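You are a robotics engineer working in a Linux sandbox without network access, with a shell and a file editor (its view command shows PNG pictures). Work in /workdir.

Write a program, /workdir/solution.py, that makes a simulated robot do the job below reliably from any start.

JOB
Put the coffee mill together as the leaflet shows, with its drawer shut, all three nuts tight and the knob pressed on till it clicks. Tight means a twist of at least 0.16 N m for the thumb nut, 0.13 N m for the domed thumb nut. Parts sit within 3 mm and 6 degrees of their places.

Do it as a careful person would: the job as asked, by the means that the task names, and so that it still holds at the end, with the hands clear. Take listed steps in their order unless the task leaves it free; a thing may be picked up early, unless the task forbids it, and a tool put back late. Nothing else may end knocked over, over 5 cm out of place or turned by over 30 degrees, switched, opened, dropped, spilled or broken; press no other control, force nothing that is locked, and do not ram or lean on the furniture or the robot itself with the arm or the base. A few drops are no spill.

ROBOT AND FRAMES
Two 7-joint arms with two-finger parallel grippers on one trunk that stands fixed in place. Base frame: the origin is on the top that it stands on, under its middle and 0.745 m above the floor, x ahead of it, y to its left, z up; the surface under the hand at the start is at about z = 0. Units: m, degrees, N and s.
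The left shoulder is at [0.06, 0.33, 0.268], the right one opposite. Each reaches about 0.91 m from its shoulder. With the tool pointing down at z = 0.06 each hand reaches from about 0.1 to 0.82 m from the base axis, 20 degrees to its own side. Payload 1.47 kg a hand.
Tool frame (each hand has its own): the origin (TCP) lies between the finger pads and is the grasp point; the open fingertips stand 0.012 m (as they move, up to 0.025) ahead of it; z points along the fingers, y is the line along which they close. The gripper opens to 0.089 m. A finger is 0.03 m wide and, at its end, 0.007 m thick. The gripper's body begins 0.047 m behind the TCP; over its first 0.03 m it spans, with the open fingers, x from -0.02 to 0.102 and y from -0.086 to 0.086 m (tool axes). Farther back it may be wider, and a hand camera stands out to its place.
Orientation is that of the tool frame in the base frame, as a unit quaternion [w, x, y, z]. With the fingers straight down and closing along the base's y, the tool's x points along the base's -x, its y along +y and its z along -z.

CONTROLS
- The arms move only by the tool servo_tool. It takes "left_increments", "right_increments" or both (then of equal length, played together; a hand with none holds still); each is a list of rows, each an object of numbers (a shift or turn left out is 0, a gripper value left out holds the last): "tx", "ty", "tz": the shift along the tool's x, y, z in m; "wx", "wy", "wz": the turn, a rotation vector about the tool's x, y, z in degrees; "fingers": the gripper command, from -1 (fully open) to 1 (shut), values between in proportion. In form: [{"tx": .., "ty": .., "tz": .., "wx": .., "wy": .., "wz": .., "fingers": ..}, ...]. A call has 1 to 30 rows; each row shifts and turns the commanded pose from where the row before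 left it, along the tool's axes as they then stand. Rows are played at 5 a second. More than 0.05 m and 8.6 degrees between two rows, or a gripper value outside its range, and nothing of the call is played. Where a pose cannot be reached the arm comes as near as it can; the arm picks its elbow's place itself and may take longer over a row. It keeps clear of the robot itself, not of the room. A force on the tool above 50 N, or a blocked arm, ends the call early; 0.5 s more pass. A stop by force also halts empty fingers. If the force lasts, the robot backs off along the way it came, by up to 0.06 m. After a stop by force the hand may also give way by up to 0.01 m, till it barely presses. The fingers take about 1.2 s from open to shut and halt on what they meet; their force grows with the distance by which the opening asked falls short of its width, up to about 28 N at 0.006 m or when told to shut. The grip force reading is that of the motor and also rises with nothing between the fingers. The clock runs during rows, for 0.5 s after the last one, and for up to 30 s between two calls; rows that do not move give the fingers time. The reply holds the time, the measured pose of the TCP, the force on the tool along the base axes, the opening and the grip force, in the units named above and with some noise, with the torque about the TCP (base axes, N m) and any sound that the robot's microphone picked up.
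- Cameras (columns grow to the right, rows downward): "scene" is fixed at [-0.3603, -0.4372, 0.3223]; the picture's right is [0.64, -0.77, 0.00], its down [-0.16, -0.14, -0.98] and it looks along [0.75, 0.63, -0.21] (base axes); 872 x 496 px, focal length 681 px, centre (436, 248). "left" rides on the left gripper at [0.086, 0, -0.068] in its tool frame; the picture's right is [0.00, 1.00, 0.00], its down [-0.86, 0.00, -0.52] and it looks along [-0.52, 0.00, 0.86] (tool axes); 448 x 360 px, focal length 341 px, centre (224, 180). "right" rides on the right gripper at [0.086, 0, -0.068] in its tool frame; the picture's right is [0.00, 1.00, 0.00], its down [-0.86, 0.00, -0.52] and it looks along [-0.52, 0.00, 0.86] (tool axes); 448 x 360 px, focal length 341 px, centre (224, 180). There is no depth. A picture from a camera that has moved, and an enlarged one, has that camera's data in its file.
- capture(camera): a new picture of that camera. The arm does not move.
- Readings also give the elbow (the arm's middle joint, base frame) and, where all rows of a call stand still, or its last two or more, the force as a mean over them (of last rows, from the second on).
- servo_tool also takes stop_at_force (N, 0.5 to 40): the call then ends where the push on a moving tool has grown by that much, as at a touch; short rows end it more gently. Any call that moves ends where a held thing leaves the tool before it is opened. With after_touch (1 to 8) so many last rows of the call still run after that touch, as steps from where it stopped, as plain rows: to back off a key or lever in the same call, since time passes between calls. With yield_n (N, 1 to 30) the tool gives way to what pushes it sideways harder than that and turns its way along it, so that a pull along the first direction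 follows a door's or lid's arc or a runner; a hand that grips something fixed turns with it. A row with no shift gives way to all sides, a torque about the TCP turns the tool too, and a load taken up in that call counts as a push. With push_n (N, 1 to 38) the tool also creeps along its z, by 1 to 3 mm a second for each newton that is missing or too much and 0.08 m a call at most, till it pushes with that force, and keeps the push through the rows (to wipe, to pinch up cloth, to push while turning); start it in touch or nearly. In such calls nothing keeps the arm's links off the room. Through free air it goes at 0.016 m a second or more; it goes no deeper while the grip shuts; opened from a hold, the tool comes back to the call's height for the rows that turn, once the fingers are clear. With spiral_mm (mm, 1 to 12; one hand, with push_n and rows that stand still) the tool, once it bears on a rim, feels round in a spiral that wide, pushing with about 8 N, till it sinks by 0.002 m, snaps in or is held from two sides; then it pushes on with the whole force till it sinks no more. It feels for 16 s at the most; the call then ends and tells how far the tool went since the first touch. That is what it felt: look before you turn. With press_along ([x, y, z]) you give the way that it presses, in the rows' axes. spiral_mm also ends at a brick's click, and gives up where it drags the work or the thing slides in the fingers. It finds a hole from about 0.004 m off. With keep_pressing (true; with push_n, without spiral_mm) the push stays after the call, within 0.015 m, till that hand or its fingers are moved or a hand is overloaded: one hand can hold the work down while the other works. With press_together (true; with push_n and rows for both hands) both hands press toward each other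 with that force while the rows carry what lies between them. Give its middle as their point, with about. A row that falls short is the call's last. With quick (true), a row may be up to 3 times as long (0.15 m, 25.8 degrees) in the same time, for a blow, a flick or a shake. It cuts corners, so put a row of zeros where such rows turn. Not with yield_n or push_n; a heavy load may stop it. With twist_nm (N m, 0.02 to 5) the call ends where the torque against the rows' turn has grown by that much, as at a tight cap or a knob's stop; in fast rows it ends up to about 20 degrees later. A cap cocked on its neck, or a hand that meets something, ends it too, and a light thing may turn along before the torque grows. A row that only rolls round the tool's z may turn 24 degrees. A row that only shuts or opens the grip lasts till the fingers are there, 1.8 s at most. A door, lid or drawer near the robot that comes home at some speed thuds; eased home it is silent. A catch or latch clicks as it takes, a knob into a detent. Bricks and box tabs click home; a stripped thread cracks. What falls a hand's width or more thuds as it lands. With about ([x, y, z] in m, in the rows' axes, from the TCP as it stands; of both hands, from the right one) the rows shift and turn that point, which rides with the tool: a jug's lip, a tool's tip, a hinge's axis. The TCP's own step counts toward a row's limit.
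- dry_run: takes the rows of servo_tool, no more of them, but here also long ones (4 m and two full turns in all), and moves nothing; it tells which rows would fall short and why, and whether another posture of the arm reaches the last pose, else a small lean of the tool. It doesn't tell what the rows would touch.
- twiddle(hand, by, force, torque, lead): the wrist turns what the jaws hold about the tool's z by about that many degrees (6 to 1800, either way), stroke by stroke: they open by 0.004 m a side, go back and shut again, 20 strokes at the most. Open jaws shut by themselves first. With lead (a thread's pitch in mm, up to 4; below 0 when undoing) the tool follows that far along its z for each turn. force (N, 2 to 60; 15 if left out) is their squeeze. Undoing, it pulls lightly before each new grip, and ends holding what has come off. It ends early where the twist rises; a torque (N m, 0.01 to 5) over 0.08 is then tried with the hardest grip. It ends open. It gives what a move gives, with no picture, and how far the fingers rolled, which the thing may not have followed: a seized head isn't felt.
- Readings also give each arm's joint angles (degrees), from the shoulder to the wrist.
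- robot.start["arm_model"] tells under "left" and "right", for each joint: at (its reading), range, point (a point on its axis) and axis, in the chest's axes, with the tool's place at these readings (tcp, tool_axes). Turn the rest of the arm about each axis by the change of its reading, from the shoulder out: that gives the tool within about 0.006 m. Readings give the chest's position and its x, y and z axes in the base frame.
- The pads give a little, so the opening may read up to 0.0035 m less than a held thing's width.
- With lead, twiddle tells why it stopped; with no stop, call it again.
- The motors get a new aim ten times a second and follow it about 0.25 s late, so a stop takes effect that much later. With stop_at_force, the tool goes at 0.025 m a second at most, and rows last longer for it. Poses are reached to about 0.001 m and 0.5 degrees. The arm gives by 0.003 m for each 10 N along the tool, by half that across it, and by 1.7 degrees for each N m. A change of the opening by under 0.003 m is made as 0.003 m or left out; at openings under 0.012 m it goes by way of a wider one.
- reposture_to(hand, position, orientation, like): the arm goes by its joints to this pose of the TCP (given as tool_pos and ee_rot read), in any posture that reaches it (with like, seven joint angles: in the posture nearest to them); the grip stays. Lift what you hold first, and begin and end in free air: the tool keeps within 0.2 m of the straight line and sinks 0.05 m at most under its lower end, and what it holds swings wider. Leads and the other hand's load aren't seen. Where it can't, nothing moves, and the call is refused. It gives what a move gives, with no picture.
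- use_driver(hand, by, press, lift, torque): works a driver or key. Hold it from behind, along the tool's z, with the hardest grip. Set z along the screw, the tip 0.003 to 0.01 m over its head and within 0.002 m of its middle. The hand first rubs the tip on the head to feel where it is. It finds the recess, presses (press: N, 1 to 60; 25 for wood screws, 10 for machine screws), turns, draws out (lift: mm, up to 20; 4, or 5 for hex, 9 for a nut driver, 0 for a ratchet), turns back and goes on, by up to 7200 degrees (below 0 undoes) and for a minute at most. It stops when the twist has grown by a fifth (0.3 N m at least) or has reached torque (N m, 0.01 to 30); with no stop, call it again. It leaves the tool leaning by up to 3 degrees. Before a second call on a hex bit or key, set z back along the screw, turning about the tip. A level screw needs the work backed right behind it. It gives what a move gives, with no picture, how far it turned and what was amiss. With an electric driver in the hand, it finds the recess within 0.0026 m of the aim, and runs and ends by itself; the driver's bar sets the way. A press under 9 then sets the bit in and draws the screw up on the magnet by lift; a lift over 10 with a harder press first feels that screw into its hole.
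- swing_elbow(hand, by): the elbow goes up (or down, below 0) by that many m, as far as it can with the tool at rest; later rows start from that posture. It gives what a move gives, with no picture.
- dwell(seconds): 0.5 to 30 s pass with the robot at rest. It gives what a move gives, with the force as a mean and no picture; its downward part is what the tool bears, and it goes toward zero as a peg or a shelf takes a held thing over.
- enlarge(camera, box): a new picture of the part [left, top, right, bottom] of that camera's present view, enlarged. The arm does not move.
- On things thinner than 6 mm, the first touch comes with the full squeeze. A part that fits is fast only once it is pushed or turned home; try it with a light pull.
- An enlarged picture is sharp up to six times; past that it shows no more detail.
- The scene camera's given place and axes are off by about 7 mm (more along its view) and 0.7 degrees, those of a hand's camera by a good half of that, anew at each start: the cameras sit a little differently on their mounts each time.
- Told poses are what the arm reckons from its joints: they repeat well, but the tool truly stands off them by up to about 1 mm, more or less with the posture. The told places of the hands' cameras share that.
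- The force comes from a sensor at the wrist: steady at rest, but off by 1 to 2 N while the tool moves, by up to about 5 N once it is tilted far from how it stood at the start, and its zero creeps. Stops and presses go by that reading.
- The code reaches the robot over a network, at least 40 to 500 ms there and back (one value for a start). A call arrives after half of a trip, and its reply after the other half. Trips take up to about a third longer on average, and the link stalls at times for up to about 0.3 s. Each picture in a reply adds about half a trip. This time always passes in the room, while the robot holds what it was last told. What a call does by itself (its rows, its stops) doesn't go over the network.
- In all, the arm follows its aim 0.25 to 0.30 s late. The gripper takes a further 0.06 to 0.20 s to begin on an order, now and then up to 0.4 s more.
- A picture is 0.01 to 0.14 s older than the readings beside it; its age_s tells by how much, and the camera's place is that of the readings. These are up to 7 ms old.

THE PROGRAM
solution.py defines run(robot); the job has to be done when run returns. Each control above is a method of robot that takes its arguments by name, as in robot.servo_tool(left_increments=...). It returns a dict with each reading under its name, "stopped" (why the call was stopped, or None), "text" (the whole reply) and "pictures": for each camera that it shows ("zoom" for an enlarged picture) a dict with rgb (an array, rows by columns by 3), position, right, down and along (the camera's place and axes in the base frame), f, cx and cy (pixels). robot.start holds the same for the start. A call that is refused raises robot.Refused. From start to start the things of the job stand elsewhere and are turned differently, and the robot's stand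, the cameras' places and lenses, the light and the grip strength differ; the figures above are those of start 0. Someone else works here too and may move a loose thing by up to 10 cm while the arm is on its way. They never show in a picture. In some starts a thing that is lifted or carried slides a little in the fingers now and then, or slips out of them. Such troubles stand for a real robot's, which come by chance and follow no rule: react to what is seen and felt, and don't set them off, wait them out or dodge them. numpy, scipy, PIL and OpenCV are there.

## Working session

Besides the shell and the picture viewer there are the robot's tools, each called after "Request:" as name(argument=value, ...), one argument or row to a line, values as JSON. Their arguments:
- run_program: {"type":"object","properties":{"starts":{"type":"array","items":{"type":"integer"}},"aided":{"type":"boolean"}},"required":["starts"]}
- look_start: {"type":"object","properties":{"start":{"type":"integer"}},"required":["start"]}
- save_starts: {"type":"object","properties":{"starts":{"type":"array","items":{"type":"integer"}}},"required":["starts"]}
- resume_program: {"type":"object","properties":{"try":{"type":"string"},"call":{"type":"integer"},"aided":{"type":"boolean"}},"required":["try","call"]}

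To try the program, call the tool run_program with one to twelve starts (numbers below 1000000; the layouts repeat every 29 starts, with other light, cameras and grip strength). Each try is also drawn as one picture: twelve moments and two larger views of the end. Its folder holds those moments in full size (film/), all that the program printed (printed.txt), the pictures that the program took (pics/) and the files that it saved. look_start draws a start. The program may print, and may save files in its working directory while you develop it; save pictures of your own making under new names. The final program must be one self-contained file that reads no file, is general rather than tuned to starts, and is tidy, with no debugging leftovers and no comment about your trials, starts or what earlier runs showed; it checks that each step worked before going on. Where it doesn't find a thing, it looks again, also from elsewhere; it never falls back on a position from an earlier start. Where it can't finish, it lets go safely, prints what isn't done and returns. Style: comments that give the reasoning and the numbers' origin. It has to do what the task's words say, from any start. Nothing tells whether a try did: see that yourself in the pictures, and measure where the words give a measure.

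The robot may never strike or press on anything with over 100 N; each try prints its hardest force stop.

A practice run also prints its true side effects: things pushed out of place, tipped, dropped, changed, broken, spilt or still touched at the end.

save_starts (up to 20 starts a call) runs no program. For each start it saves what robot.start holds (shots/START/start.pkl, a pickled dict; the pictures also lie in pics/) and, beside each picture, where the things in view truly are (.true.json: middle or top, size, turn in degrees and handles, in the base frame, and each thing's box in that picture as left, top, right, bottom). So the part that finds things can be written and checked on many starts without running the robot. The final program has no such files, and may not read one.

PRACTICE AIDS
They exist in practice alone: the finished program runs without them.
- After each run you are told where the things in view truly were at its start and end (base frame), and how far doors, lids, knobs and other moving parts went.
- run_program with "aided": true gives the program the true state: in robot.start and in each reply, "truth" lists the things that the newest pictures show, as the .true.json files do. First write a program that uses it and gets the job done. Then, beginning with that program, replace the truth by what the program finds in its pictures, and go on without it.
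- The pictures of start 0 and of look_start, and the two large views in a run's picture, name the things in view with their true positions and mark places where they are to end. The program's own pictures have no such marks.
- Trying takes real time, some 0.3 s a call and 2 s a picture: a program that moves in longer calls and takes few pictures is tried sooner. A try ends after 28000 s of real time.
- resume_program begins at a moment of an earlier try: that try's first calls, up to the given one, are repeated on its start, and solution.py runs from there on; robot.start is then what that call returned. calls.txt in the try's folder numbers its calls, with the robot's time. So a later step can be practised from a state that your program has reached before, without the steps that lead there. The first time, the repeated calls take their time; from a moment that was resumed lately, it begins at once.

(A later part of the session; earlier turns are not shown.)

```bash
cd /workdir && cat src/c_vision.py src/d_hand.py
```

```text
# ---------------------------------------------------------------------------------------------
# Pictures, and fitting a shape's edges to them.
# ---------------------------------------------------------------------------------------------
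# Log colour (brightness, red less green, green less blue) as measured against the table's wood,
# which takes out the light and the camera's cast: the mean, then the spread.  Glare draws every
# colour toward grey, hence the paler entries; shade deepens the case's brown.
COLOURS = (("wood", (-0.2, 0.0, 0.0), (0.5, 0.04, 0.06)),
           ("grey", (-0.2, -0.19, -0.27), (0.8, 0.06, 0.08)), ("grey", (-0.4, -0.08, -0.15), (0.4, 0.04, 0.05)),
           ("brown", (-0.55, 0.19, 0.0), (0.45, 0.06, 0.1)), ("brown", (-0.15, 0.05, -0.15), (0.3, 0.06, 0.05)),
           ("brown", (-1.45, 0.33, 0.3), (0.3, 0.08, 0.1)),
           ("brass", (-0.3, 0.04, 0.48), (0.5, 0.08, 0.16)),
           ("copper", (-0.6, 0.34, 0.22), (0.4, 0.08, 0.08)),
           ("red", (-0.5, 0.58, -0.17), (0.5, 0.18, 0.09)),
           ("ebony", (-1.2, 0.07, -0.08), (0.25, 0.08, 0.08)))
STUFFS = list(dict.fromkeys(name for name, _, _ in COLOURS))


def log_colour(rgb):
    r, g, b = cv2.split(np.log(cv2.GaussianBlur(rgb.astype(np.float32), (0, 0), 1.0) + 10))
    return np.dstack([(r + g + b) / 3, r - g, g - b])


def wood_colour(pictures):
    """Most of what the survey shows is wood, apart from the fingers in the lowest third."""
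    return np.median(np.concatenate([log_colour(p.rgb)[:220:4, ::4].reshape(-1, 3) for p in pictures]), axis=0)


def told_pose(told):
    pose = shift(np.array(told["position"]) * 1000.0)
    pose[:3, :3] = Rotation.from_matrix(np.column_stack([told["right"], told["down"], told["along"]])).as_matrix()
    return pose


class Picture:
    FAINT = 0.02  # the least step in log colour per pixel that counts as an edge, above the grain

    def __init__(self, told, tool, mount, blockers=(), wood=None):
        self.rgb, self.f, self.wood = told["rgb"], float(told["f"]), wood
        self.centre = np.array([told["cx"], told["cy"]], float) - 0.5
        self.size = np.array(self.rgb.shape[1::-1])
        self.told, self.tool, self.blockers = told_pose(told), tool, list(blockers)
        self.set_mount(mount)
        self.fields = {}

    def set_mount(self, mount):
        """`mount` is where the camera truly sits, in the frame of its told place."""
        self.pose = self.told @ mount
        self.eye = self.pose[:3, 3]

    def project(self, points):
        p = (np.asarray(points, float) - self.eye) @ self.pose[:3, :3]
        return p[..., :2] * (self.f / np.maximum(p[..., 2:], 1.0)) + self.centre

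    def scale(self, point):
        """Pixels per mm at that point."""
        return self.f / max((point - self.eye) @ self.pose[:3, 2], 1.0)

    def hidden(self, points, blockers=()):
        hidden = np.zeros(len(points), bool)
        for shape, pose in (*self.blockers, *blockers):
            back, index = inv(pose), np.flatnonzero(~hidden)
            hidden[index] = shape.hides(apply(back, points[index]), apply(back, self.eye))
        return hidden

    def shows(self, points, blockers=()):
        pixels = self.project(points)
        seen = ((pixels > 2) & (pixels < self.size - 3)).all(1)
        seen[seen] = ~self.hidden(points[seen], blockers)
        return seen

    def edge_field(self):
        """Squared colour gradient as two channels with the angle doubled, so that its sign drops out.

        Logarithms make it independent of the light; hue steps count extra because shadows have none.
        """
        if "edge" not in self.fields:
            r, g, b = cv2.split(np.log(self.rgb.astype(np.float32) + 14))
            total = 0
            for channel, blur in (((r + g + b) / 3, 0.8), (1.6 * (r - g), 1.2), (1.2 * (g - b), 1.2)):
                smooth = cv2.GaussianBlur(channel, (0, 0), blur)
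                du, dv = (cv2.Scharr(smooth, -1, *order, scale=1 / 32) for order in ((1, 0), (0, 1)))
                total = total + np.dstack([du * du - dv * dv, 2 * du * dv])
            self.fields["edge"] = total
        return self.fields["edge"]

    def stuff_at(self, points):
        """For each point, how likely its pixel shows each of the STUFFS."""
        if "stuff" not in self.fields:
            colour = log_colour(self.rgb) - self.wood
            # Each picture has its own exposure, so brightness is taken against the wood in it.
            wooden = np.abs(colour[..., 1:]).max(-1) < 0.07
            colour[..., 0] -= np.median(colour[wooden, 0]) if wooden.mean() > 0.05 else 0
            odds = np.zeros(colour.shape[:2] + (len(STUFFS),), np.float32)
            for name, mean, spread in COLOURS:
                off = (colour - np.float32(mean)) / np.float32(spread)
                odds[..., STUFFS.index(name)] += np.exp(-0.5 * (off * off).sum(-1))
            self.fields["stuff"] = np.uint8(255 * odds / (odds.sum(-1, keepdims=True) + 0.003))
        u, v = np.clip(np.rint(self.project(points)), 0, self.size - 1).astype(int).T
        return self.fields["stuff"][v, u] / 255

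    def edge_maps(self, spread):
        """For eight directions, how clear an edge lies within `spread` pixels, less the clutter round it."""
        if spread not in self.fields:
            field, maps = self.edge_field(), []
            disc = cv2.getStructuringElement(cv2.MORPH_ELLIPSE, (2 * spread - 1,) * 2)
            for t in np.arange(8) * np.pi / 4:
                along = np.maximum(field @ np.float32([np.cos(t), np.sin(t)]), 0)
                clear = along / (np.hypot(*cv2.split(field)) + self.FAINT ** 2)
                near = cv2.GaussianBlur(cv2.dilate(clear ** 2, disc), (0, 0), 0.5 * spread)
                maps.append(100 * (near - 0.7 * cv2.blur(near, (10 * spread + 1,) * 2)))
            self.fields[spread] = np.int8(maps)
        return self.fields[spread]


def sample(image, pixels):
    pixels = np.asarray(pixels, np.float32)
    flat = np.clip(pixels.reshape(-1, pixels.shape[-2], 2), -9, 9999)
    values = cv2.remap(image, flat, None, cv2.INTER_LINEAR)
    return values.reshape(pixels.shape[:-1] + image.shape[2:])


def outline(shape, pose, picture, most, blockers=()):
    """A shape's edge points that the picture shows: in space, as pixels, and the edges' normals."""
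    index = shape.edges(apply(inv(pose), picture.eye), most)
    points = apply(pose, shape.points[index])
    seen = picture.shows(points + 0.5 * shape.outward[index] @ pose[:3, :3].T, blockers)
    points, along = points[seen], shape.along[index[seen]] @ pose[:3, :3].T
    pixels = picture.project(points)
    return points, pixels, unit(picture.project(points + 0.1 * along) - pixels)[:, ::-1] * [1, -1]


def match(shape, pose, picture, reach, most=400, blockers=()):
    """Looks across each of the shape's edges for an edge in the picture, up to `reach` mm away.

    Gives the points, the direction in space in which each was sought, how far off the picture's
    edge lies (mm) and how clear it is (0 to 1).
    """
    points, pixels, normal = outline(shape, pose, picture, most, blockers)
    if len(points) < 5:
        return np.zeros((0, 3)), np.zeros((0, 3)), np.zeros(0), np.zeros(0)
    scale = picture.f / ((points - picture.eye) @ picture.pose[:3, 2])
    span = max(reach * np.median(scale), 2.5)
    steps = np.arange(-np.ceil(span) - 1, np.ceil(span) + 1.1, 0.5)
    line = pixels[:, None] + steps[:, None] * normal[:, None]
    side = normal[:, None, ::-1] * [1.5, -1.5]
    field = sum(sample(picture.edge_field(), line + k * side) for k in (-1, 0, 1)) / 3
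    u, v = normal.T[:, :, None]
    strength = np.sqrt(np.maximum(field[..., 0] * (u * u - v * v) + field[..., 1] * 2 * u * v, 0))
    before, here, after = strength[:, :-2], strength[:, 1:-1], strength[:, 2:]
    clear = here ** 2 / (here ** 2 + picture.FAINT ** 2) * ((here >= before) & (here > after))
    merit = clear * here ** 0.3 * np.exp(-(steps[1:-1] / span) ** 2)
    best = np.arange(len(points)), merit.argmax(1)
    bend = np.minimum(before[best] - 2 * here[best] + after[best], -1e-9)
    offset = steps[1:-1][best[1]] + 0.25 * np.clip((before[best] - after[best]) / bend, -2, 2)
    axes = picture.pose[:3, :3]
    slant = ((pixels - picture.centre) * normal).sum(1) / picture.f
    return points, normal @ axes[:, :2].T - np.outer(slant, axes[:, 2]), offset / scale, clear[best]


def solve(rows, offsets, weights, prior, pull, tolerance):
    """Least squares in which offsets well beyond `tolerance` lose their say."""
    step = np.zeros(rows.shape[1])
    for k in (2.0, 1.4, 1.0, 1.0):
        w = weights / (1 + ((offsets - rows @ step) / (k * tolerance)) ** 2) ** 2
        step = np.linalg.solve(rows.T @ (rows * w[:, None]) + prior, rows.T @ (w * offsets) + pull)
    return step


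def motion_rows(points, directions, about):
    """How far each point moves along its direction per mm of shift and per degree of turn."""
    return np.hstack([directions, np.radians(np.cross(points - about, directions))])


def fit(shape, pose, pictures, reaches=(3, 2, 1.2, 0.8, 0.6), slack=None, blockers=(), axes=np.eye(3)):
    """Moves the shape till its edges lie on the pictures' edges.

    `slack` says how far (mm and degrees, in `axes`) it may be expected to lie from the given pose.
    """
    first = pose
    scaled = np.kron(np.eye(2), axes) / np.array(slack or (10, 10, 10, 20, 20, 20), float)
    prior = scaled @ scaled.T
    for reach in reaches:
        middle = apply(pose, shape.middle)
        found = [match(shape, pose, p, reach, 300, blockers) for p in pictures]
        points, directions, offsets, clear = map(np.concatenate, zip(*found))
        if len(points) < 10:
            break
        back = np.r_[apply(first, shape.middle) - middle, rotvec(first @ inv(pose))]
        # Neighbouring points err alike, so each counts as a measurement good to twice the reach.
        step = solve(motion_rows(points, directions, middle), offsets, clear / (2 * reach) ** 2,
                     prior, prior @ back, 0.4 * reach)
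        pose = shift(step[:3]) @ spun(pose, middle, step[3:])
    return pose


def agreement(shape, pose, pictures, blockers=(), within=0.4):
    """The share of the shape's edges that the pictures bear out."""
    marks = []
    for picture in pictures:
        _, _, offsets, clear = match(shape, pose, picture, 1.5 * within, 300, blockers)
        limit = max(within, 1.0 / picture.scale(apply(pose, shape.middle)))
        marks.append(clear * np.exp(-0.5 * (offsets / limit) ** 2))
    marks = np.concatenate(marks)
    return float(marks.sum() / max(len(marks), 30))


def scan(shape, pose, shifts, pictures, within, blockers=(), most=60):
    """For each shift of the pose, how well the pictures have edges within so many mm of the shape's."""
    total, count = np.zeros(len(shifts)), np.zeros(len(shifts))
    for picture in pictures:
        index = shape.edges(apply(inv(pose), picture.eye), most)
        points = apply(pose, shape.points[index])
        free = ~picture.hidden(points, blockers)
        points, along = points[free], shape.along[index[free]] @ pose[:3, :3].T
        du, dv = (picture.project(points + 0.1 * along) - picture.project(points)).T
        layer = np.rint(np.arctan2(du, -dv) / (np.pi / 8)).astype(np.int32) % 8
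        axes, (width, height) = picture.pose[:3, :3], picture.size
        x, y, z = np.float32((points - picture.eye) @ axes).T[:, None] + np.float32(shifts @ axes).T[:, :, None]
        scale = np.float32(picture.f) / np.maximum(z, 1)
        u, v = (np.int32(w * scale + np.float32(c + 0.5)) for w, c in zip((x, y), picture.centre))
        inside = (u > 1) & (u < width - 2) & (v > 1) & (v < height - 2)
        depth = max(norm(apply(pose, shape.middle) - picture.eye), 1.0)
        maps = picture.edge_maps(max(1, int(round(within * picture.f / depth))))
        total += (maps.take((layer * height + v) * width + u, mode="clip") * inside).sum(1)
        count += inside.sum(1)
    # The half view added below keeps a pose from winning by a few points at a picture's border.
    return total / 100 / (count + most / 2)


def rough_mount(tips):
    """Where a hand's camera sits to a millimetre or two, from pictures of its fingers (pose, picture)."""
    mount = np.eye(4)
    for step, span in ((1.5, 15), (0.7, 3)):
        shifts = lattice(step, *[(-span, span)] * 3)
        merit = 0
        for pose, picture in tips:
            picture.set_mount(mount)
            merit += scan(TIP, pose, -shifts @ picture.pose[:3, :3].T, [picture], 0.7 * step)
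        mount = mount @ shift(shifts[merit.argmax()])
    return mount


def calibrate(mount, case, of_case, tips):
    """Refines the mount: views of the case from all round pin down its axes, the fingers its place."""
    # The case stands flat on the table; the mount is off by some 4 mm and 0.4 degrees.
    prior = np.diag(1 / np.array([10, 10, 0.05, 0.05, 0.05, 5, 6, 6, 6, 0.5, 0.5, 0.5]) ** 2)
    first = case = shift(*case[:2, 3]) @ turn(Z, heading(case[:, 0]))
    for reach in (6, 4, 3, 2, 1.5, 1.2, 1, 0.8):
        rows, offsets, weights = [], [], []
        middle = apply(case, CASE.middle)
        for shape, pose, picture in [(CASE, case, p) for p in of_case] + [(TIP, *tip) for tip in tips]:
            picture.set_mount(mount)
            axes = picture.pose[:3, :3]
            points, directions, offset, clear = match(shape, pose, picture, min(reach, 6 if shape is CASE else 1), 500)
            rows.append(np.hstack([motion_rows(points, directions, middle) * (shape is CASE),
                                   -motion_rows((points - picture.eye) @ axes, directions @ axes, 0)]))
            offsets.append(offset)
            weights.append(clear / (2 * reach) ** 2)
        back = np.r_[apply(first, CASE.middle) - middle, rotvec(first @ inv(case)), -mount[:3, 3], -rotvec(mount)]
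        step = solve(*map(np.concatenate, (rows, offsets, weights)), prior, prior @ back, 0.4 * reach)
        case = shift(step[:3]) @ spun(case, middle, step[3:6])
        mount = mount @ shift(step[6:9]) @ turn(step[9:])
    for picture in of_case:
        picture.set_mount(mount)
    return case, mount


def colour_match(shape, pose, pictures, blockers=()):
    """The share of the shape's faces that the pictures show in the right colour.  Wood proves nothing."""
    index = np.flatnonzero(shape.stuff != "wood")[:400]
    normals = shape.facing[index] @ pose[:3, :3].T
    points = apply(pose, shape.skin[index]) + shape.cell * normals
    stuff = np.array([STUFFS.index(name) for name in shape.stuff[index]])
    right = total = 0.0
    for picture in pictures:
        weight = np.maximum((unit(picture.eye - points) * normals).sum(1), 0)
        weight *= picture.shows(points, [(shape, pose), *blockers])
        right += weight @ picture.stuff_at(points)[np.arange(len(points)), stuff]
        total += weight.sum()
    return right / max(total, 1.0)
# ---------------------------------------------------------------------------------------------
# One arm: moving, feeling, gripping and looking.
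# ---------------------------------------------------------------------------------------------
DOWN = turn(Y, 180)  # fingers straight down, camera toward the robot
CRUISING = 200.0     # an empty hand at this height clears the mill and all else that may have been moved


class Setback(Exception):
    """A step didn't go as meant.  It is tried again from a fresh look."""


class Obstructed(Setback):
    """Something is where nothing was known to be."""

    def __init__(self, point):
        super().__init__("a hand met something on its way down")
        self.point = point


class Lost(Setback):
    """A search of the whole table was in vain."""


def raised(tool, height):
    return shift(z=max(0.0, height - tool[2, 3])) @ tool


def twist_of(tool):
    """How far the tool is turned round the vertical, apart from its lean."""
    return heading((turn(swing(tool[:3, 2], -Z)) @ tool @ DOWN)[:2, 0])


def camera_pose(target, distance, bearing, pitch):
    """The tool pose from which its camera looks at `target` along that bearing and down by `pitch`."""
    camera = turn(Z, bearing) @ turn(Y, pitch) @ turn(Y, 90) @ turn(Z, 90) @ shift(z=-distance)
    return shift(target) @ camera @ inv(CAMERA)


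def rows_along(poses):
    rows = []
    for a, b in zip(poses, poses[1:]):
        step = inv(a) @ b
        rows.append(dict(zip(("tx", "ty", "tz", "wx", "wy", "wz"), map(float, (*step[:3, 3] / 1000, *rotvec(step))))))
    return rows


def apart(a, b):
    """How far two poses are from each other, in mm and in degrees."""
    return float(norm(a[:3, 3] - b[:3, 3])), float(norm(rotvec(a @ inv(b))))


def between(a, b, step):
    """Poses from a to b, at most `step` mm and 8 degrees apart."""
    far, by = b[:3, 3] - a[:3, 3], rotvec(b @ inv(a))
    count = int(max(norm(far) / step, norm(by) / 8)) + 2
    return [shift(t * far) @ spun(a, a[:3, 3], t * by) for t in np.linspace(0, 1, count)]


class Joints:
    """The arm's model."""

    def __init__(self, model, chest):
        self.at, self.axes, self.limits = (np.array(model[key], float) for key in ("at", "axis", "range"))
        self.points = 1000 * np.add(model["point"], chest)
        self.tool = shift(1000 * np.add(model["tcp"], chest))
        self.tool[:3, :3] = Rotation.from_matrix(np.transpose(model["tool_axes"])).as_matrix()

    def chain(self, angles):
        """The tool's pose, and each joint's point and axis."""
        moved, points, axes = np.eye(4), [], []
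        for point, axis, by in zip(self.points, self.axes, angles - self.at):
            points.append(apply(moved, point))
            axes.append(moved[:3, :3] @ axis)
            moved = moved @ spun(np.eye(4), point, axis * by)
        return moved @ self.tool, np.array(points), np.array(axes)

    def forward(self, angles):
        return self.chain(angles)[0]

    def bones(self, angles):
        """Points along the middle of the arm, which is about 100 mm thick."""
        tool, points, _ = self.chain(angles)
        corners = [*points[1:5], points[6], apply(tool, -120 * Z)]
        return np.vstack([np.linspace(a, b, int(norm(b - a) / 30) + 2) for a, b in zip(corners, corners[1:])])

    def solve(self, goal, angles):
        """Joint angles for that pose near the given ones, or None.  The upper arm's twist is changed last."""
        ease = np.array([1, 1, 0.2, 1, 1, 1, 1.0])
        for _ in range(40):
            tool, points, axes = self.chain(angles)
            error = np.r_[(goal - tool)[:3, 3] / 5, rotvec(goal @ inv(tool))]
            if norm(error) < 0.2:
                return angles
            # How the tool shifts (in units of 5 mm) and turns per degree of each joint.
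            rates = np.vstack([np.radians(np.cross(axes, tool[:3, 3] - points)).T / 5, axes.T])
            step = ease * np.linalg.lstsq(np.vstack([rates * ease, 0.05 * np.eye(7)]), np.r_[error, np.zeros(7)])[0]
            angles = np.clip(angles + step / max(1, norm(step) / 25), *(self.limits + [4, -4]).T)
        return None


class Hand:
    WRIST = (0, 0, -247)  # where the forearm comes to the tool's axis

    def __init__(self, robot, name, readings):
        self.robot, self.name, self.readings = robot, name, readings
        self.side = 1 if name == "left" else -1
        self.joints = Joints(robot.start["arm_model"][name], robot.start["chest position"])
        self.shoulder = self.joints.points[0]
        self.parking = shift(320, 450 * self.side, 330) @ turn(Z, 70 * self.side) @ DOWN
        self.mount, self.wood = np.eye(4), None
        self.error = np.zeros(3), np.zeros(3)  # the shift and the turn that the tool's readings lack
        self.part, self.hold = None, None  # what it holds, and that part's pose in the tool frame
        self.gripped = 0.0                 # the opening at which it took that part
        self.last_seen = (0.0, None)       # the belief and the pose that its camera last gave for it
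        self.heard = ""                    # the sounds during its moves

    def call(self, control, **arguments):
        reply = getattr(self.robot, control)(**arguments)
        self.readings.update(reply)
        self.heard += reply["text"].partition("heard:")[2].split("\n")[0]
        if self.part:
            self.part.pose = self.pose @ self.hold
            if self.opening < 0.5 * self.gripped:
                self.lose_grip()
        return reply

    def lose_grip(self):
        part, self.part = self.part, None
        part.lose()
        raise Setback(f"the {part.name} slipped out of the fingers")

    def read(self, what):
        return np.array(self.readings[f"{self.name}_{what}"], float)

    @property
    def reckoned(self):
        pose = shift(self.read("tool_pos") * 1000)
        pose[:3, :3] = Rotation.from_quat(np.roll(self.read("ee_rot"), -1)).as_matrix()
        return pose

    @property
    def pose(self):
        pose = self.reckoned
        return shift(self.error[0]) @ spun(pose, pose[:3, 3], self.error[1])

    @property
    def opening(self):
        return float(np.clip(self.read("gripper_width") * 1000, 0, FULL_OPEN))

    def points(self):
        """Points on the hand and on what it holds, in the tool frame."""
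        load = [apply(self.hold, self.part.shape.skin[:700])] if self.part else []
        return np.vstack([hull(round(self.opening)), *load])

    def solids(self):
        return [(PALM, self.pose), *fingers(self.pose, self.opening)]

    def bearing_to(self, tool):
        return heading(apply(tool, self.WRIST) - self.shoulder)

    def roll(self, tool):
        """About where the last joint stands for this pose.  It ends where the camera faces the shoulder."""
        return wrap(twist_of(tool) - self.bearing_to(tool) - 180)

    def stretch(self, tool):
        return norm(apply(tool, self.WRIST) - self.shoulder)

    def strain(self, tool):
        """How awkward a pose is.  The elbow is fully bent at a stretch of 166 mm and straight near 710."""
        stretch, tilt = self.stretch(tool), angle(tool[:3, 2], -Z)
        roll, out = abs(self.roll(tool)), norm(apply(tool, self.WRIST)[:2] - self.shoulder[:2])
        if not 205 < stretch < 690 or tilt > 82 or roll > 168 or out < 150:
            return np.inf
        over = np.array([(265 - stretch) / 35, (stretch - 600) / 40, (roll - 110) / 30, tilt / 40])
        return float((np.maximum(over, 0) ** 2).sum())

    def plain_posture(self, tool):
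        """Joint angles for the pose with the elbow on top, from where all joints have room both ways."""
        for forearm in (0, 70, -70):
            guess = [-self.side * self.bearing_to(tool), 0, 0, 110, forearm, 80, self.side * self.roll(tool)]
            angles = self.joints.solve(tool, np.array(guess, float))
            if angles is not None and abs(angles[2]) < 50:
                # The arm has to keep off the mast in the robot's middle, and off the other arm's base.
                bones = self.joints.bones(angles)[:, :2]
                mast, base = (norm(bones - axis, axis=1).min() for axis in (0, self.shoulder[:2] * [1, -1]))
                return angles if mast > 100 and base > 210 else None
        return None

    def reposture(self, angles):
        goal = self.joints.forward(angles)
        try:
            reply = self.call("reposture_to", hand=self.name, position=(goal[:3, 3] / 1000).tolist(), like=angles.tolist(),
                              orientation=np.roll(Rotation.from_matrix(goal[:3, :3]).as_quat(), 1).tolist())
        except self.robot.Refused:
            return False
        if reply["stopped"]:
            self.wait(1.0)
            raise Setback(f"the {self.name} arm didn't get there ({reply['stopped']})")
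        return True

    def reaches(self, *goals):
        rows = rows_along([self.pose, *goals])
        return "fall short" not in self.robot.dry_run(**{f"{self.name}_increments": rows})["text"]

    def servo(self, rows, **options):
        for first in range(0, len(rows), 30):
            reply = self.call("servo_tool", **{f"{self.name}_increments": rows[first:first + 30]}, **options)
            if reply["stopped"]:
                break
        return reply

    def wait(self, seconds):
        return self.servo([{}] * round(5 * seconds))

    def move(self, goal, step=40.0):
        """Goes straight to the goal, with two still rows at the end for the arm to catch up."""
        reply = self.servo(rows_along(between(self.pose, goal, step)) + [{}, {}])
        if reply["stopped"] or apart(self.pose, goal)[0] > 12:
            self.wait(1.0)  # if the stop was for a slip, the fingers shut meanwhile
            raise Setback(f"the {self.name} arm didn't get there ({reply['stopped']})")

    def align(self, goal, within=0.3):
        """A move ends up to 1 mm off, but the readings tell by how much, so that is made up for.

        If something is in the way, each try would only press harder.
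        """
        at_rest = self.read("wrist_force")
        for _ in range(4):
            far, turned = apart(self.pose, goal)
            if far < within and turned < 0.4 or norm(self.read("wrist_force") - at_rest) > 3:
                break
            if self.servo(rows_along(between(self.pose, goal, 5.0)) + [{}, {}], stop_at_force=7.0)["stopped"]:
                break

    def feel(self, goal, force=5.0, step=4.0):
        """Goes toward the goal till something is in the way.  Tells whether it was."""
        return bool(self.servo(rows_along(between(self.pose, goal, step)), stop_at_force=force)["stopped"])

    def open_to(self, opening):
        self.servo([{"fingers": float(np.clip(1 - 2 * opening / FULL_OPEN, -1, 1))}])

    def look(self, target=None, radius=None):
        """A picture from where the hand is: the whole view, or enlarged to `radius` round `target`."""
        if target is None:
            told = self.robot.capture(camera=self.name)["pictures"][self.name]
        else:
            wide = self.robot.start["pictures"][self.name]
            size = np.array(wide["rgb"].shape[1::-1])
            p = apply(inv(self.pose @ CAMERA @ self.mount), target)
            # Enlarging gains nothing beyond six times.
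            half = np.clip(wide["f"] * radius / p[2] / size[1], 1 / 12, 1 / 2) * size
            centre = np.clip(p[:2] / p[2] * wide["f"] + (wide["cx"], wide["cy"]), half, size - half)
            corners = [int(round(c)) for c in (*(centre - half), *(centre + half))]
            told = self.robot.enlarge(camera=self.name, box=corners)["pictures"]["zoom"]
        # The tool's readings and the camera's place differ by up to 2 mm with the posture.  Things are
        # located from the camera's place, so the tool's pose is taken from it too.
        tool = told_pose(told) @ inv(CAMERA)
        self.error = (tool - self.reckoned)[:3, 3], rotvec(tool @ inv(self.reckoned))
        load = [(self.part.shape, tool @ self.hold)] if self.part else []
        return Picture(told, tool, self.mount, fingers(tool, self.opening) + load, self.wood)
```

```bash
cd /workdir && cat src/e_find.py src/f_grip.py
```

```text
# ---------------------------------------------------------------------------------------------
# Finding things: colour suggests spots, a scan of the edges suggests poses there, and the pose
# that the pictures bear out best after fitting is taken.
# ---------------------------------------------------------------------------------------------
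TABLE = ((60, 660), (-540, 660))  # the x and y that are searched: what the two hands reach
GRID = 4.0
CELLS = np.stack(np.meshgrid(*(np.arange(a, b, GRID) for a, b in TABLE), 0, indexing="ij"), -1)[:, :, 0]


def best_views(pictures, point, blockers, count=4):
    """The pictures that show the point unhidden and most centrally."""
    around = point + 12.0 * np.array([X, -X, Y, -Y, Z])
    ranked = [(-p.shows(around, blockers).sum() + norm((p.project(point) - p.size / 2) / p.size), p) for p in pictures]
    return [p for rank, p in sorted(ranked, key=lambda r: r[0])[:count] if rank < -1]


def stuff_maps(pictures, height, blockers):
    """What the pictures say each cell of the table is made of, if it lies at that height."""
    points = (CELLS + height * Z).reshape(-1, 3)
    total, count = np.zeros((len(points), len(STUFFS)), np.float32), np.full(len(points), 0.5, np.float32)
    for picture in pictures:
        seen = picture.shows(points, blockers)
        total[seen] += picture.stuff_at(points[seen])
        count[seen] += 1
    return (total / count[:, None]).reshape(*CELLS.shape[:2], -1)


def anchor(shape):
    """The middle of a shape's coloured faces, which is what the maps show of it."""
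    return shape.skin[shape.stuff != "wood"].mean(0)


def spots(shape, levels, count):
    """Where the maps hold the shape's colours, in its size, with other colours round about."""
    half = int(shape.radius / GRID) + 8
    coloured, merit = shape.stuff != "wood", 0
    for spin in np.arange(0, shape.period or 1, 15):
        flat = apply(turn(Z, spin), shape.skin - anchor(shape))[:, :2]
        i, j = np.clip(np.rint(flat / GRID).astype(int) + half, 0, 2 * half).T
        stencils = {}
        for stuff in set(shape.stuff[coloured]):
            inside = np.zeros((2 * half + 1,) * 2, np.float32)
            inside[i[shape.stuff == stuff], j[shape.stuff == stuff]] = 1
            around = cv2.dilate(inside, np.ones((9, 9))) - cv2.dilate(inside, np.ones((3, 3)))
            stencils[STUFFS.index(stuff)] = np.sqrt(inside.sum()) * (inside / inside.sum() - around / around.sum())
        for maps in levels:
            merit = np.maximum(merit, sum(cv2.filter2D(maps[..., k], -1, s) for k, s in stencils.items()))
    # Parts lie on wood, so a spot amid cloth or beyond the table's edge counts for less.
    nearby = cv2.blur(levels[0], (2 * half + 5,) * 2)
    merit = merit * (nearby[..., 0] + 0.02) / (nearby.sum(-1) + 0.02)
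    peaks = np.argwhere((merit == ndimage.maximum_filter(merit, 9)) & (merit > 0.1 * merit.max()))
    peaks = peaks[np.argsort(-merit[tuple(peaks.T)])[:count]]
    return peaks * GRID + [TABLE[0][0], TABLE[1][0]]


def attitudes(shape, least, most):
    """The ways a shape may be turned, with its axis between so many degrees off the vertical."""
    step = np.clip(560 / shape.radius, 6, 24)  # about 10 mm at its far end
    spins = np.arange(0, shape.period, step) if shape.period else [0]
    tilt_step = 20 if shape.period else step
    for tilt in np.linspace(least, most, int(np.ceil((most - least) / tilt_step)) + 1):
        count = max(1, round(360 * np.sin(np.radians(tilt)) / tilt_step))
        for bearing, spin in itertools.product(np.arange(count) * 360 / count, spins):
            yield turn(Z, bearing) @ turn(Y, tilt) @ turn(Z, spin - bearing)


def lowest(shape, pose):
    return float((shape.points @ pose[2, :3]).min() + pose[2, 3])


def tilt_of(pose):
    return angle(pose[:3, 2], Z)


def guesses(shape, spot, pictures, tilts, blockers, reach=15.0, heights=(0, 19), count=4):
    """The likeliest poses of a shape that rests near the spot, on the table or on a board."""
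    within = np.clip(shape.radius / 16, 1.8, 5)
    shifts = lattice(1.4 * within, (-reach, reach), (-reach, reach), heights)
    found = []
    for pose in attitudes(shape, *tilts):
        x, y, _ = apply(pose, anchor(shape))
        pose = shift(spot[0] - x, spot[1] - y, -lowest(shape, pose)) @ pose
        merit = scan(shape, pose, shifts, pictures, within, blockers)
        found.append((merit.max(), shift(shifts[merit.argmax()]) @ pose))
    found.sort(key=lambda f: -f[0])
    return [pose for _, pose in found[:count]]


def belief(shape, pose, pictures, blockers):
    """How well edges and colours bear a pose out: true ones get over 0.5, false ones well under."""
    if lowest(shape, pose) < -4:
        return 0.0
    colour = min(1.0, colour_match(shape, pose, pictures, blockers) / 0.4)
    return agreement(shape, pose, pictures, blockers) * colour


def settle(shape, poses, pictures, blockers, slack=None):
    """Fits the shape from each of the poses, and gives the best belief with its pose."""
    reaches = (5, 3.5, 2.5, 2, 1.5, 1.2, 0.8, 0.6)[0 if shape.radius > 40 else 2:]
    fitted = [fit(shape, pose, pictures, reaches, slack, blockers) for pose in poses]
    return max(((belief(shape, pose, pictures, blockers), pose) for pose in fitted), key=lambda f: f[0])


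FLAT = (10, 10, 1, 0.2, 0.2, 10)  # slack for what stands flat on the table


def find_flat(shape, pictures, blockers, spins, count):
    """For big things that colour doesn't give away: poses from a scan of the whole table, the best first."""
    shifts = lattice(11, *((a - 360, b - 360) for a, b in TABLE), (0, 0))
    poses = [shift(360, 360) @ turn(Z, spin) for spin in spins]
    merit = np.array([scan(shape, pose, shifts, pictures, 7, most=50) for pose in poses])
    found = []
    for _ in range(count):
        turned, moved = np.unravel_index(merit.argmax(), merit.shape)
        alike = np.abs(wrap(np.subtract(spins, spins[turned]), 180)) < 40
        merit[np.ix_(alike, norm(shifts - shifts[moved], axis=1) < 100)] = -1
        pose = fit(shape, shift(shifts[moved]) @ poses[turned], pictures, (9, 6, 4), FLAT, blockers)
        # Long edges fit anywhere along their length, so it is slid both ways till the others fit too.
        for axis in (0, 1, 0):
            slides = np.outer(np.arange(-180, 181, 3), pose[:3, axis])
            pose = shift(slides[scan(shape, pose, slides, pictures, 3, blockers, 200).argmax()]) @ pose
        pose = fit(shape, pose, pictures, (5, 3, 2, 1.5), FLAT, blockers)
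        found.append((agreement(shape, pose, pictures, blockers, 1.0), pose))
    return sorted(found, key=lambda f: -f[0])


def overlap(shape, pose, solids):
    """How deep the shape would reach into other things."""
    points = apply(pose, shape.skin)
    return -min((other.distance(apply(inv(at), points)).min() for other, at in solids), default=0.0)


def ribs_up(ring, pictures):
    """Whether the ribs inside the burr ring, which belong in its lower half, are in the upper one."""
    t = np.radians(np.arange(0, 360, 1.5))
    ripples = []
    for z in (8, 20):
        points, steps = apply(ring, np.c_[18.6 * np.cos(t), 18.6 * np.sin(t), np.full(len(t), z)]), [0.0]
        for picture in pictures:
            seen = picture.shows(points, [(RING, ring)])
            grey = sample(log_colour(picture.rgb)[..., 0], picture.project(points)[None])[0]
            steps += list(np.abs(grey - (np.roll(grey, 4) + np.roll(grey, -4)) / 2)[seen])
        ripples.append(np.median(steps))
    return ripples[1] > 1.5 * ripples[0]


def levelled(shape, pose, pictures, blockers):
    """The pose with the part's axis plumb or level, as it is on a flat top, if the pictures allow for that."""
    axis, tilt = pose[:3, 2], tilt_of(pose)
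    if not shape.period and shape.radius < 30 and abs(tilt - 90) < 25:
        # Seen from the side, the outline of a short round part hardly shows which end is nearer.
        to = unit(axis * [1, 1, 0])
    elif min(tilt, 180 - tilt) < max(1.2, 80 / shape.radius):
        to = Z * np.sign(axis[2])
    else:
        return pose
    level = spun(pose, apply(pose, shape.middle), swing(axis, to))
    level = fit(shape, level, pictures, (1.2, 0.8, 0.6, 0.5), (5, 5, 5, 0.01, 0.01, 10), blockers)
    loss = agreement(shape, pose, pictures, blockers) - agreement(shape, level, pictures, blockers)
    return level if loss < 0.06 else pose


def recognise(shape, spot, pictures, tilts, blockers, heights=(0, 19)):
    """The belief in the shape's best pose near that spot, and that pose."""
    if not pictures:
        return 0.0, None
    reach = 15 if shape.radius < 50 else 22
    sure, pose = settle(shape, guesses(shape, spot, pictures, tilts, blockers, reach, heights), pictures, blockers)
    pose = levelled(shape, pose, pictures, blockers) if sure > 0.4 else pose
    if shape in (RING, BRIDGE, WHEEL):
        # Their outlines are the same either way up, and only for the ring does it matter.
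        over = shift(shape.middle) @ turn(X, 180) @ shift(-shape.middle)
        pose = pose @ over if tilt_of(pose) > 90 else pose
        pose = pose @ over if shape is RING and ribs_up(pose, pictures) else pose
    return (sure if overlap(shape, pose, blockers) < 4 else 0.0), pose


def footprint(shape, pose, margin):
    """The cells of the table that a thing covers."""
    cells = np.rint((apply(pose, shape.skin)[:, :2] - CELLS[0, 0, :2]) / GRID).astype(int)
    cells = cells[((cells >= 0) & (cells < CELLS.shape[:2])).all(1)]
    free = np.ones(CELLS.shape[:2], np.uint8)
    free[tuple(cells.T)] = 0
    return cv2.distanceTransform(free, cv2.DIST_L2, 3) <= margin / GRID


class Thing:
    def __init__(self, name, shape, pose=None, sites=()):
        self.name, self.shape, self.pose, self.sites = name, shape, pose, sites
        self.due = None      # its place in the mill's frame, once it is on the mill
        self.done = False    # whether its step is finished and checked
        self.missed_at = None
        self.shifted = False  # whether it has just been set down upright in the open
        self.failures = []   # the tool poses (with their hands) at which taking or fitting it failed

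    @property
    def middle(self):
        return apply(self.pose, self.shape.middle)

    def lose(self):
        self.missed_at, self.pose, self.due = self.middle, None, None


class Scene:
    """What is known to stand where."""

    SURE = 0.55  # in close pictures, true poses get 0.6 to 0.9, and a wrong shape hardly 0.5

    def __init__(self, parts, shoulders):
        self.case, self.leaflet = Thing("case", CASE), Thing("leaflet", LEAFLET)
        self.parts, self.boards = parts, []
        self.fixtures = [Thing("robot", FOOT, np.eye(4))] + [Thing("robot", ARM_BASE, shift(*s[:2])) for s in shoulders]
        self.bare = np.zeros(CELLS.shape[:2], bool)

    def blockers(self, *but):
        things = (self.case, self.leaflet, *self.fixtures, *self.parts)
        return [(t.shape, t.pose) for t in things if t.pose is not None and t not in but]

    def solids(self, *but):
        wall = [] if self.leaflet.pose is None else [(WALL, shift(self.leaflet.pose[0, 3] + LEAFLET_DEPTH))]
        return self.blockers(*but) + [(t.shape, t.pose) for t in self.boards] + wall

    @property
    def mill(self):
        return [self.case] + [part for part in self.parts if part.due is not None]

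    def rested(self, shape, pose):
        """Pictures give heights to about 1 mm, so a part is taken to touch the board or table that it is that near."""
        points = apply(pose, shape.points)
        above = min([points[:, 2].min()] + [board.shape.exact(apply(inv(board.pose), points)).min() for board in self.boards])
        return shift(z=-above) @ pose if abs(above) < 2.5 else pose

    def move_mill(self, pose):
        for part in self.mill[1:]:
            part.pose = pose @ inv(self.case.pose) @ part.pose
        self.case.pose = pose

    def find_case(self, pictures):
        best = (0.35, None)
        for spot in spots(CASE, [stuff_maps(pictures, CASE_TOP, ())], 4):
            views = best_views(pictures, np.r_[spot, CASE_TOP], (), 5)
            if views and best[0] < self.SURE:
                poses = guesses(CASE, spot, views, (0, 0), (), 28, (CASE.low[2],) * 2, 8)
                best = max(best, settle(CASE, poses, views, (), FLAT), key=lambda f: f[0])
        if best[1] is not None:
            self.move_mill(best[1])
        return best[1] is not None

    def find_surroundings(self, pictures):
        sure, pose = find_flat(LEAFLET, pictures, self.blockers(self.leaflet), range(-24, 25, 3), 4)[0]
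        if sure < 0.3:
            raise Setback("the leaflet wasn't found")
        self.leaflet.pose = pose
        blockers, self.boards, tops = self.blockers(), [], [HOLDER, BATTENS]
        for sure, pose in find_flat(BOARD, pictures, blockers, range(-90, 90, 6), 10):
            if tops and sure > 0.35 and all(norm(pose[:2, 3] - board.pose[:2, 3]) > 235 for board in self.boards):
                # What stands on a board tells which of the two it is, and which way round.
                kinds = [(top, pose @ turn(Z, spin)) for top in tops for spin in (0, 180)]
                top, pose = max(kinds, key=lambda kind: agreement(*kind, pictures, blockers, 1.5))
                tops.remove(top)
                self.boards += [Thing("board", BOARD, pose), Thing("stand", top, pose)]
        # Cloth, the room beyond the table and whatever wasn't seen don't look like wood.  Thin streaks are glare.
        other = cv2.blur(stuff_maps(pictures, 5, blockers)[..., STUFFS.index("wood")], (3, 3)) < 0.4
        self.bare = ~ndimage.binary_opening(other, np.ones((6, 6))) & (CELLS[..., 0] < self.leaflet.pose[0, 3] + 60)

    def find_parts(self, pictures, look_closer):
        """Looks for the parts whose places aren't known.

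        What stands upright and plain to see is taken first, which leaves few spots for the rest.
        """
        levels = [stuff_maps(pictures, height, self.blockers()) for height in (8, 20, 32)]

        def account_for(shape, pose):
            for maps in levels:
                maps[footprint(shape, pose, 8)] = 0

        for blocker in self.blockers():
            account_for(*blocker)
        for tilts, count in (((0, 0), 3), ((0, 40), 5), ((50, 180), 3)):
            for part in sorted((p for p in self.parts if p.pose is None), key=lambda p: -p.shape.radius):
                shape = part.shape
                # A round part has few ways to lie, so all of them are tried early.
                ways = (0, 180) if not shape.period and (shape.radius < 30 or tilts[1]) else tilts
                for spot in spots(shape, levels, count):
                    blockers, point = self.blockers(), np.r_[spot, 15]
                    if not tilts[1]:
                        sure, pose = recognise(shape, spot, best_views(pictures, point, blockers), ways, blockers)
                        if sure < 0.5:
                            continue
                        point = apply(pose, shape.middle)
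                    sure, pose = recognise(shape, spot, look_closer(point, shape.radius + 14), ways, blockers)
                    trace("candidate", part.name, spot, ways, round(sure, 2))
                    if sure > self.SURE - 0.07 * (shape.radius > 50):  # a large outline fits less by chance
                        part.pose = self.rested(shape, pose)
                        account_for(shape, pose)
                        self.bare |= footprint(shape, pose, 10)
                        break

    def free_spots(self, part, keep_off):
        """Level places on bare wood with room for the part and a hand, the nearest first."""
        def covered(solids, margin):
            return np.any([footprint(*solid, margin) for solid in solids] or [~self.bare & self.bare], axis=0)

        on_board = covered([(t.shape, t.pose) for t in self.boards], 6)
        level = ndimage.binary_erosion(on_board, iterations=3) | ~on_board
        big = [solid for solid in self.blockers(part) if solid[0].radius > 90] + keep_off
        small = [solid for solid in self.solids(part) if solid[0] is not BOARD]
        room = GRID * ndimage.distance_transform_edt(np.pad(self.bare & level & ~covered(small, 8) & ~covered(big, 50), 1))
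        lack = np.maximum(part.shape.radius + 40 - room[1:-1, 1:-1], 0)
        cost = np.where(lack < 35, lack / 10, np.inf) + norm(CELLS - part.middle, axis=-1) / 200
        cost += norm(CELLS - self.case.pose[:3, 3], axis=-1) / 200
        found = []
        while len(found) < 3 and cost.min() < np.inf:
            cell = np.unravel_index(cost.argmin(), cost.shape)
            found.append(CELLS[cell] + on_board[cell] * BOARD_TOP * Z)
            cost[norm(CELLS - CELLS[cell], axis=-1) < 110] = np.inf
        return found
# ---------------------------------------------------------------------------------------------
# Choosing a grip that suits both where a part lies and where it is to go.
# ---------------------------------------------------------------------------------------------
class Site:
    """Where pads can bear on a part: along a line `band` long, on two sides `width` apart.

    The pose lies midway, with y across the pads and z along the line, down through the part.
    """

    def __init__(self, at, width, band, cost=0.0):
        self.pose, self.width, self.band, self.cost = at @ DOWN, width, band, cost

    def grips(self, lean):
        """Tool poses in the part's frame, with their costs.  Deep and central grips hold best."""
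        line = np.linspace(-0.5, 0.5, 21) * self.band
        across, along = line * np.sin(np.radians(lean)), line * np.cos(np.radians(lean))
        for x, depth in itertools.product((0, -6, 6, -10, 10), (3.5, 5, 6.5, 8.5, 11, 15, 20)):
            covered = self.band * np.mean((np.abs(x - across) < 14) & (depth - along > PAD_END))
            if covered > min(4.0, 0.55 * self.band):
                cost = 2 * max(0.0, 1 - covered / min(self.band, 16)) + 0.5 * (x / 10) ** 2 + (3 / depth) ** 2
                yield self.cost + cost, self.pose @ turn(Y, lean) @ shift(-x, 0, depth - tip_ahead(self.width))


class Seat:
    """Where a part is to go: poses on a base that are all as good, and the way in as shifts from them.

    The base is looked at from the first place on that way.
    """

    def __init__(self, base, places, way, rest=0.0, beside=()):
        """`rest` is how far above its place the part comes to rest, if it must then be screwed or pressed.

        `beside` are other things that the places depend on.
        """
        self.base, self.places, self.rest, self.beside = base, places, rest, beside
        self.way = [shift(step) for step in np.array(way, float)]

    def pose(self, index, step=np.eye(4)):
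        return self.base.pose @ step @ shift(z=self.rest) @ self.places[index]

    def sweep(self, index, points, step):
        """Where points (in the part's frame) pass on the way in."""
        way = [self.pose(index, at) for at in (*self.way, np.eye(4))]
        return np.vstack([apply(p, points) for a, b in zip(way, way[1:]) for p in between(a, b, step)])


def any_way_round(pose):
    return [pose @ turn(Z, spin) for spin in range(0, 360, 15)]


Plan = collections.namedtuple("Plan", "cost hand start grip width spread index")
COSTLIEST = 16.0  # a plan that is easy in every way costs under 1, and each awkward thing adds some 2 to 4
STAND_OFF = 45.0  # the hand comes in along its fingers from that far back
SEATED = 3.0      # a part that stops within that of its place has got there; on a rim it stops 5 mm short or more


def feeling_round(shape):
    """The shifts and turns with which a part that bears on a rim is tried.

    With play and chamfers, each try covers about 1 mm round it.  A long part is also turned by as much at its ends.
    """
    for radius, bearings in ((1.2, (90, 270, 0, 180)), (2.2, (45, 225, 135, 315, 90, 270, 0, 180))):
        for bearing in bearings:
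            yield radius * turn(Z, bearing)[:3, 0], 0.0
        for sign in (1, -1) if shape.period else ():
            yield np.zeros(3), sign * np.degrees(radius / shape.radius)


def tightness(least):
    """The cost of passing that near to something.  Things are located to about 0.5 mm."""
    return np.inf if least < 1.0 else (max(0.0, 4.5 - least) / 2.5) ** 2


def room_to_grip(tool, width, own, solids):
    """The cost, and how much wider than the part the fingers should be as they come or go."""
    cost = tightness(gap(apply(tool, hull(round(width + 2))), solids, 5))
    if cost == np.inf:
        return np.inf, 0
    choices = []
    for spread, penalty in ((14, 0.0), (8, 0.4)):
        points = hull(round(min(width + spread, FULL_OPEN)))
        sweep = np.vstack([apply(tool @ shift(z=-back), points) for back in (0, 6, 14, 26, STAND_OFF)])
        choices.append((max(cost, tightness(gap(sweep, solids + [own], 5))) + penalty, spread))
        if choices[-1][0] <= cost + 0.4:
            break
    return min(choices)


def best_plan(scene, hands, part, seat, most=COSTLIEST):
    """The best way to take the part and bring it to the seat without letting go, if one costs under `most`."""
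    shape, solids, loose = part.shape, scene.solids(part), scene.blockers(part, *scene.mill)
    # With its y level, a round part that lies offers a grip in which both fingers are equally high.
    starts = [part.pose] if shape.period else any_way_round(part.pose @ turn(Z, heading(part.pose[2, :2])))
    places = [seat.pose(index) for index in range(len(seat.places))]
    free = [i for i in range(len(places)) if gap(seat.sweep(i, shape.skin[:700], 8) + 4 * Z, loose) > 2]

    def picking_room(index, grip, width):
        return room_to_grip(starts[index] @ grip, width, (shape, starts[index]), solids)

    def placing_room(index, grip, width):
        room, _ = room_to_grip(places[index] @ grip, width, (shape, places[index]), solids)
        if room < np.inf:
            room = max(room, tightness(gap(seat.sweep(index, apply(grip, hull(round(width))), 12), solids, 5)))
        return room, 0

    def ranked(hand, grip, poses, indices):
        """Each option as (cost, whether room is counted in, index).  What has failed before is shunned."""
        def cost(tool):
            near = [apart(tool, pose) for failed, pose in part.failures if failed is hand]
            return hand.strain(tool) + 2.0 * sum(far < 40 and turned < 25 for far, turned in near)

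        return sorted(option for i in indices if (option := (cost(poses[i] @ grip), False, i))[0] < np.inf)

    def offers():
        for hand in hands:
            if hand.part is part:
                grip = inv(hand.hold)
                yield hand, "held", 0.0, grip, hand.gripped, [(0.0, True, 0)], ranked(hand, grip, places, free)
                return
        for hand, site, lean in itertools.product(hands, part.sites, range(-165, 181, 15)):
            rough = site.pose @ turn(Y, lean) @ shift(z=-15)
            picking = ranked(hand, rough, starts, range(len(starts)))
            placing = picking and ranked(hand, rough, places, free)
            for kind, (cost, grip) in enumerate(site.grips(lean) if placing else ()):
                yield hand, (site, lean, kind), cost, grip, site.width, list(picking), list(placing)

    queue, order, sifted, rooms = [], itertools.count(), set(), {("held", 0, 0): (0, 0)}

    def enqueue(offer):
        if offer[-1] and offer[-2]:
            heapq.heappush(queue, (offer[2] + offer[-1][0][0] + offer[-2][0][0], next(order), offer))

    for offer in offers():
        enqueue(offer)
    # Room is costly to work out, so it is only added to whatever is cheapest so far.
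    while queue and queue[0][0] < most and len(rooms) < 4000:
        total, _, offer = heapq.heappop(queue)
        hand, key, _, grip, width, *ends = offer
        if (hand, key) not in sifted:
            sifted.add((hand, key))
            for options, poses in zip(ends[key == "held":], (starts, places)[key == "held":]):
                hit = collide([poses[i] @ grip for _, _, i in options], sketch(round(width + 2)), solids)
                options[:] = itertools.compress(options, ~hit)
            if key == "held" or all(ends) and shape.distance(apply(grip, hull(round(width + 2)))).min() > 0.2:
                enqueue(offer)
            continue
        (_, picked, start), (_, placed, index) = (options[0] for options in ends)
        if picked and placed:
            return Plan(total, hand, starts[start], grip, width, rooms[key, 0, start][1], index)
        end = int(not placed)
        strain, _, index = ends[end].pop(0)
        if (key, end, index) not in rooms:
            rooms[key, end, index] = (picking_room, placing_room)[end](index, grip, width)
        room = rooms[key, end, index][0]
        tool = (starts, places)[end][index] @ grip
        above = seat.pose(index, seat.way[0]) @ grip if end else raised(tool @ shift(z=-STAND_OFF), CRUISING)
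        if room < np.inf and all(hand.plain_posture(pose) is not None for pose in (tool, above)):
            bisect.insort(ends[end], (strain + room, True, index))
        enqueue(offer)
    return None


def kit():
    """The parts in the leaflet's order, each with the places where it can be gripped."""
    def across(at, width, band):
        return [Site(at @ turn(Z, spin), width, band) for spin in (0, 180)]

    def round_by(radius, low, high, cost=0.0):
        return [Site(shift(z=(low + high) / 2), 2 * radius, high - low, cost)]

    return [
        Thing("drawer", DRAWER, sites=[site for x in (20, 30, 45) for site in across(shift(x, 0, 24), 56, 18)]),
        Thing("spindle", SPINDLE, sites=round_by(4.9, 66, 88) + round_by(4.9, 46, 68, 0.3)),
        Thing("burr ring", RING, sites=round_by(23, 17, 27)),
        # The hopper is wider than the fingers open.  Flat pads on its curved wall stay 5.2 mm apart.
        Thing("hopper", HOPPER, sites=across(shift(0, 43.4, 38), 5.2, 8) + round_by(27, 0, 13, 1.0)),
        Thing("bridge bar", BRIDGE, sites=across(shift(z=3.9) @ turn(Z, 90), 22, 7.8)),
        *(Thing("thumb nut", NUT, sites=round_by(11.6, 4, 14)) for _ in range(2)),
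        *(Thing("half lid", LID, sites=[Site(at, 13.8, 9) for at in any_way_round(shift(27, 0, 20.5))]) for _ in range(2)),
        Thing("notched wheel", WHEEL, sites=round_by(16.6, 0, 11.8)),
        Thing("crank", CRANK, sites=across(shift(29, 0, 7.4), 11.6, 7)),
        Thing("domed nut", DOME, sites=round_by(10.6, 0, 12)),
        Thing("knob", KNOB, sites=round_by(13.4, 15, 28))]
```

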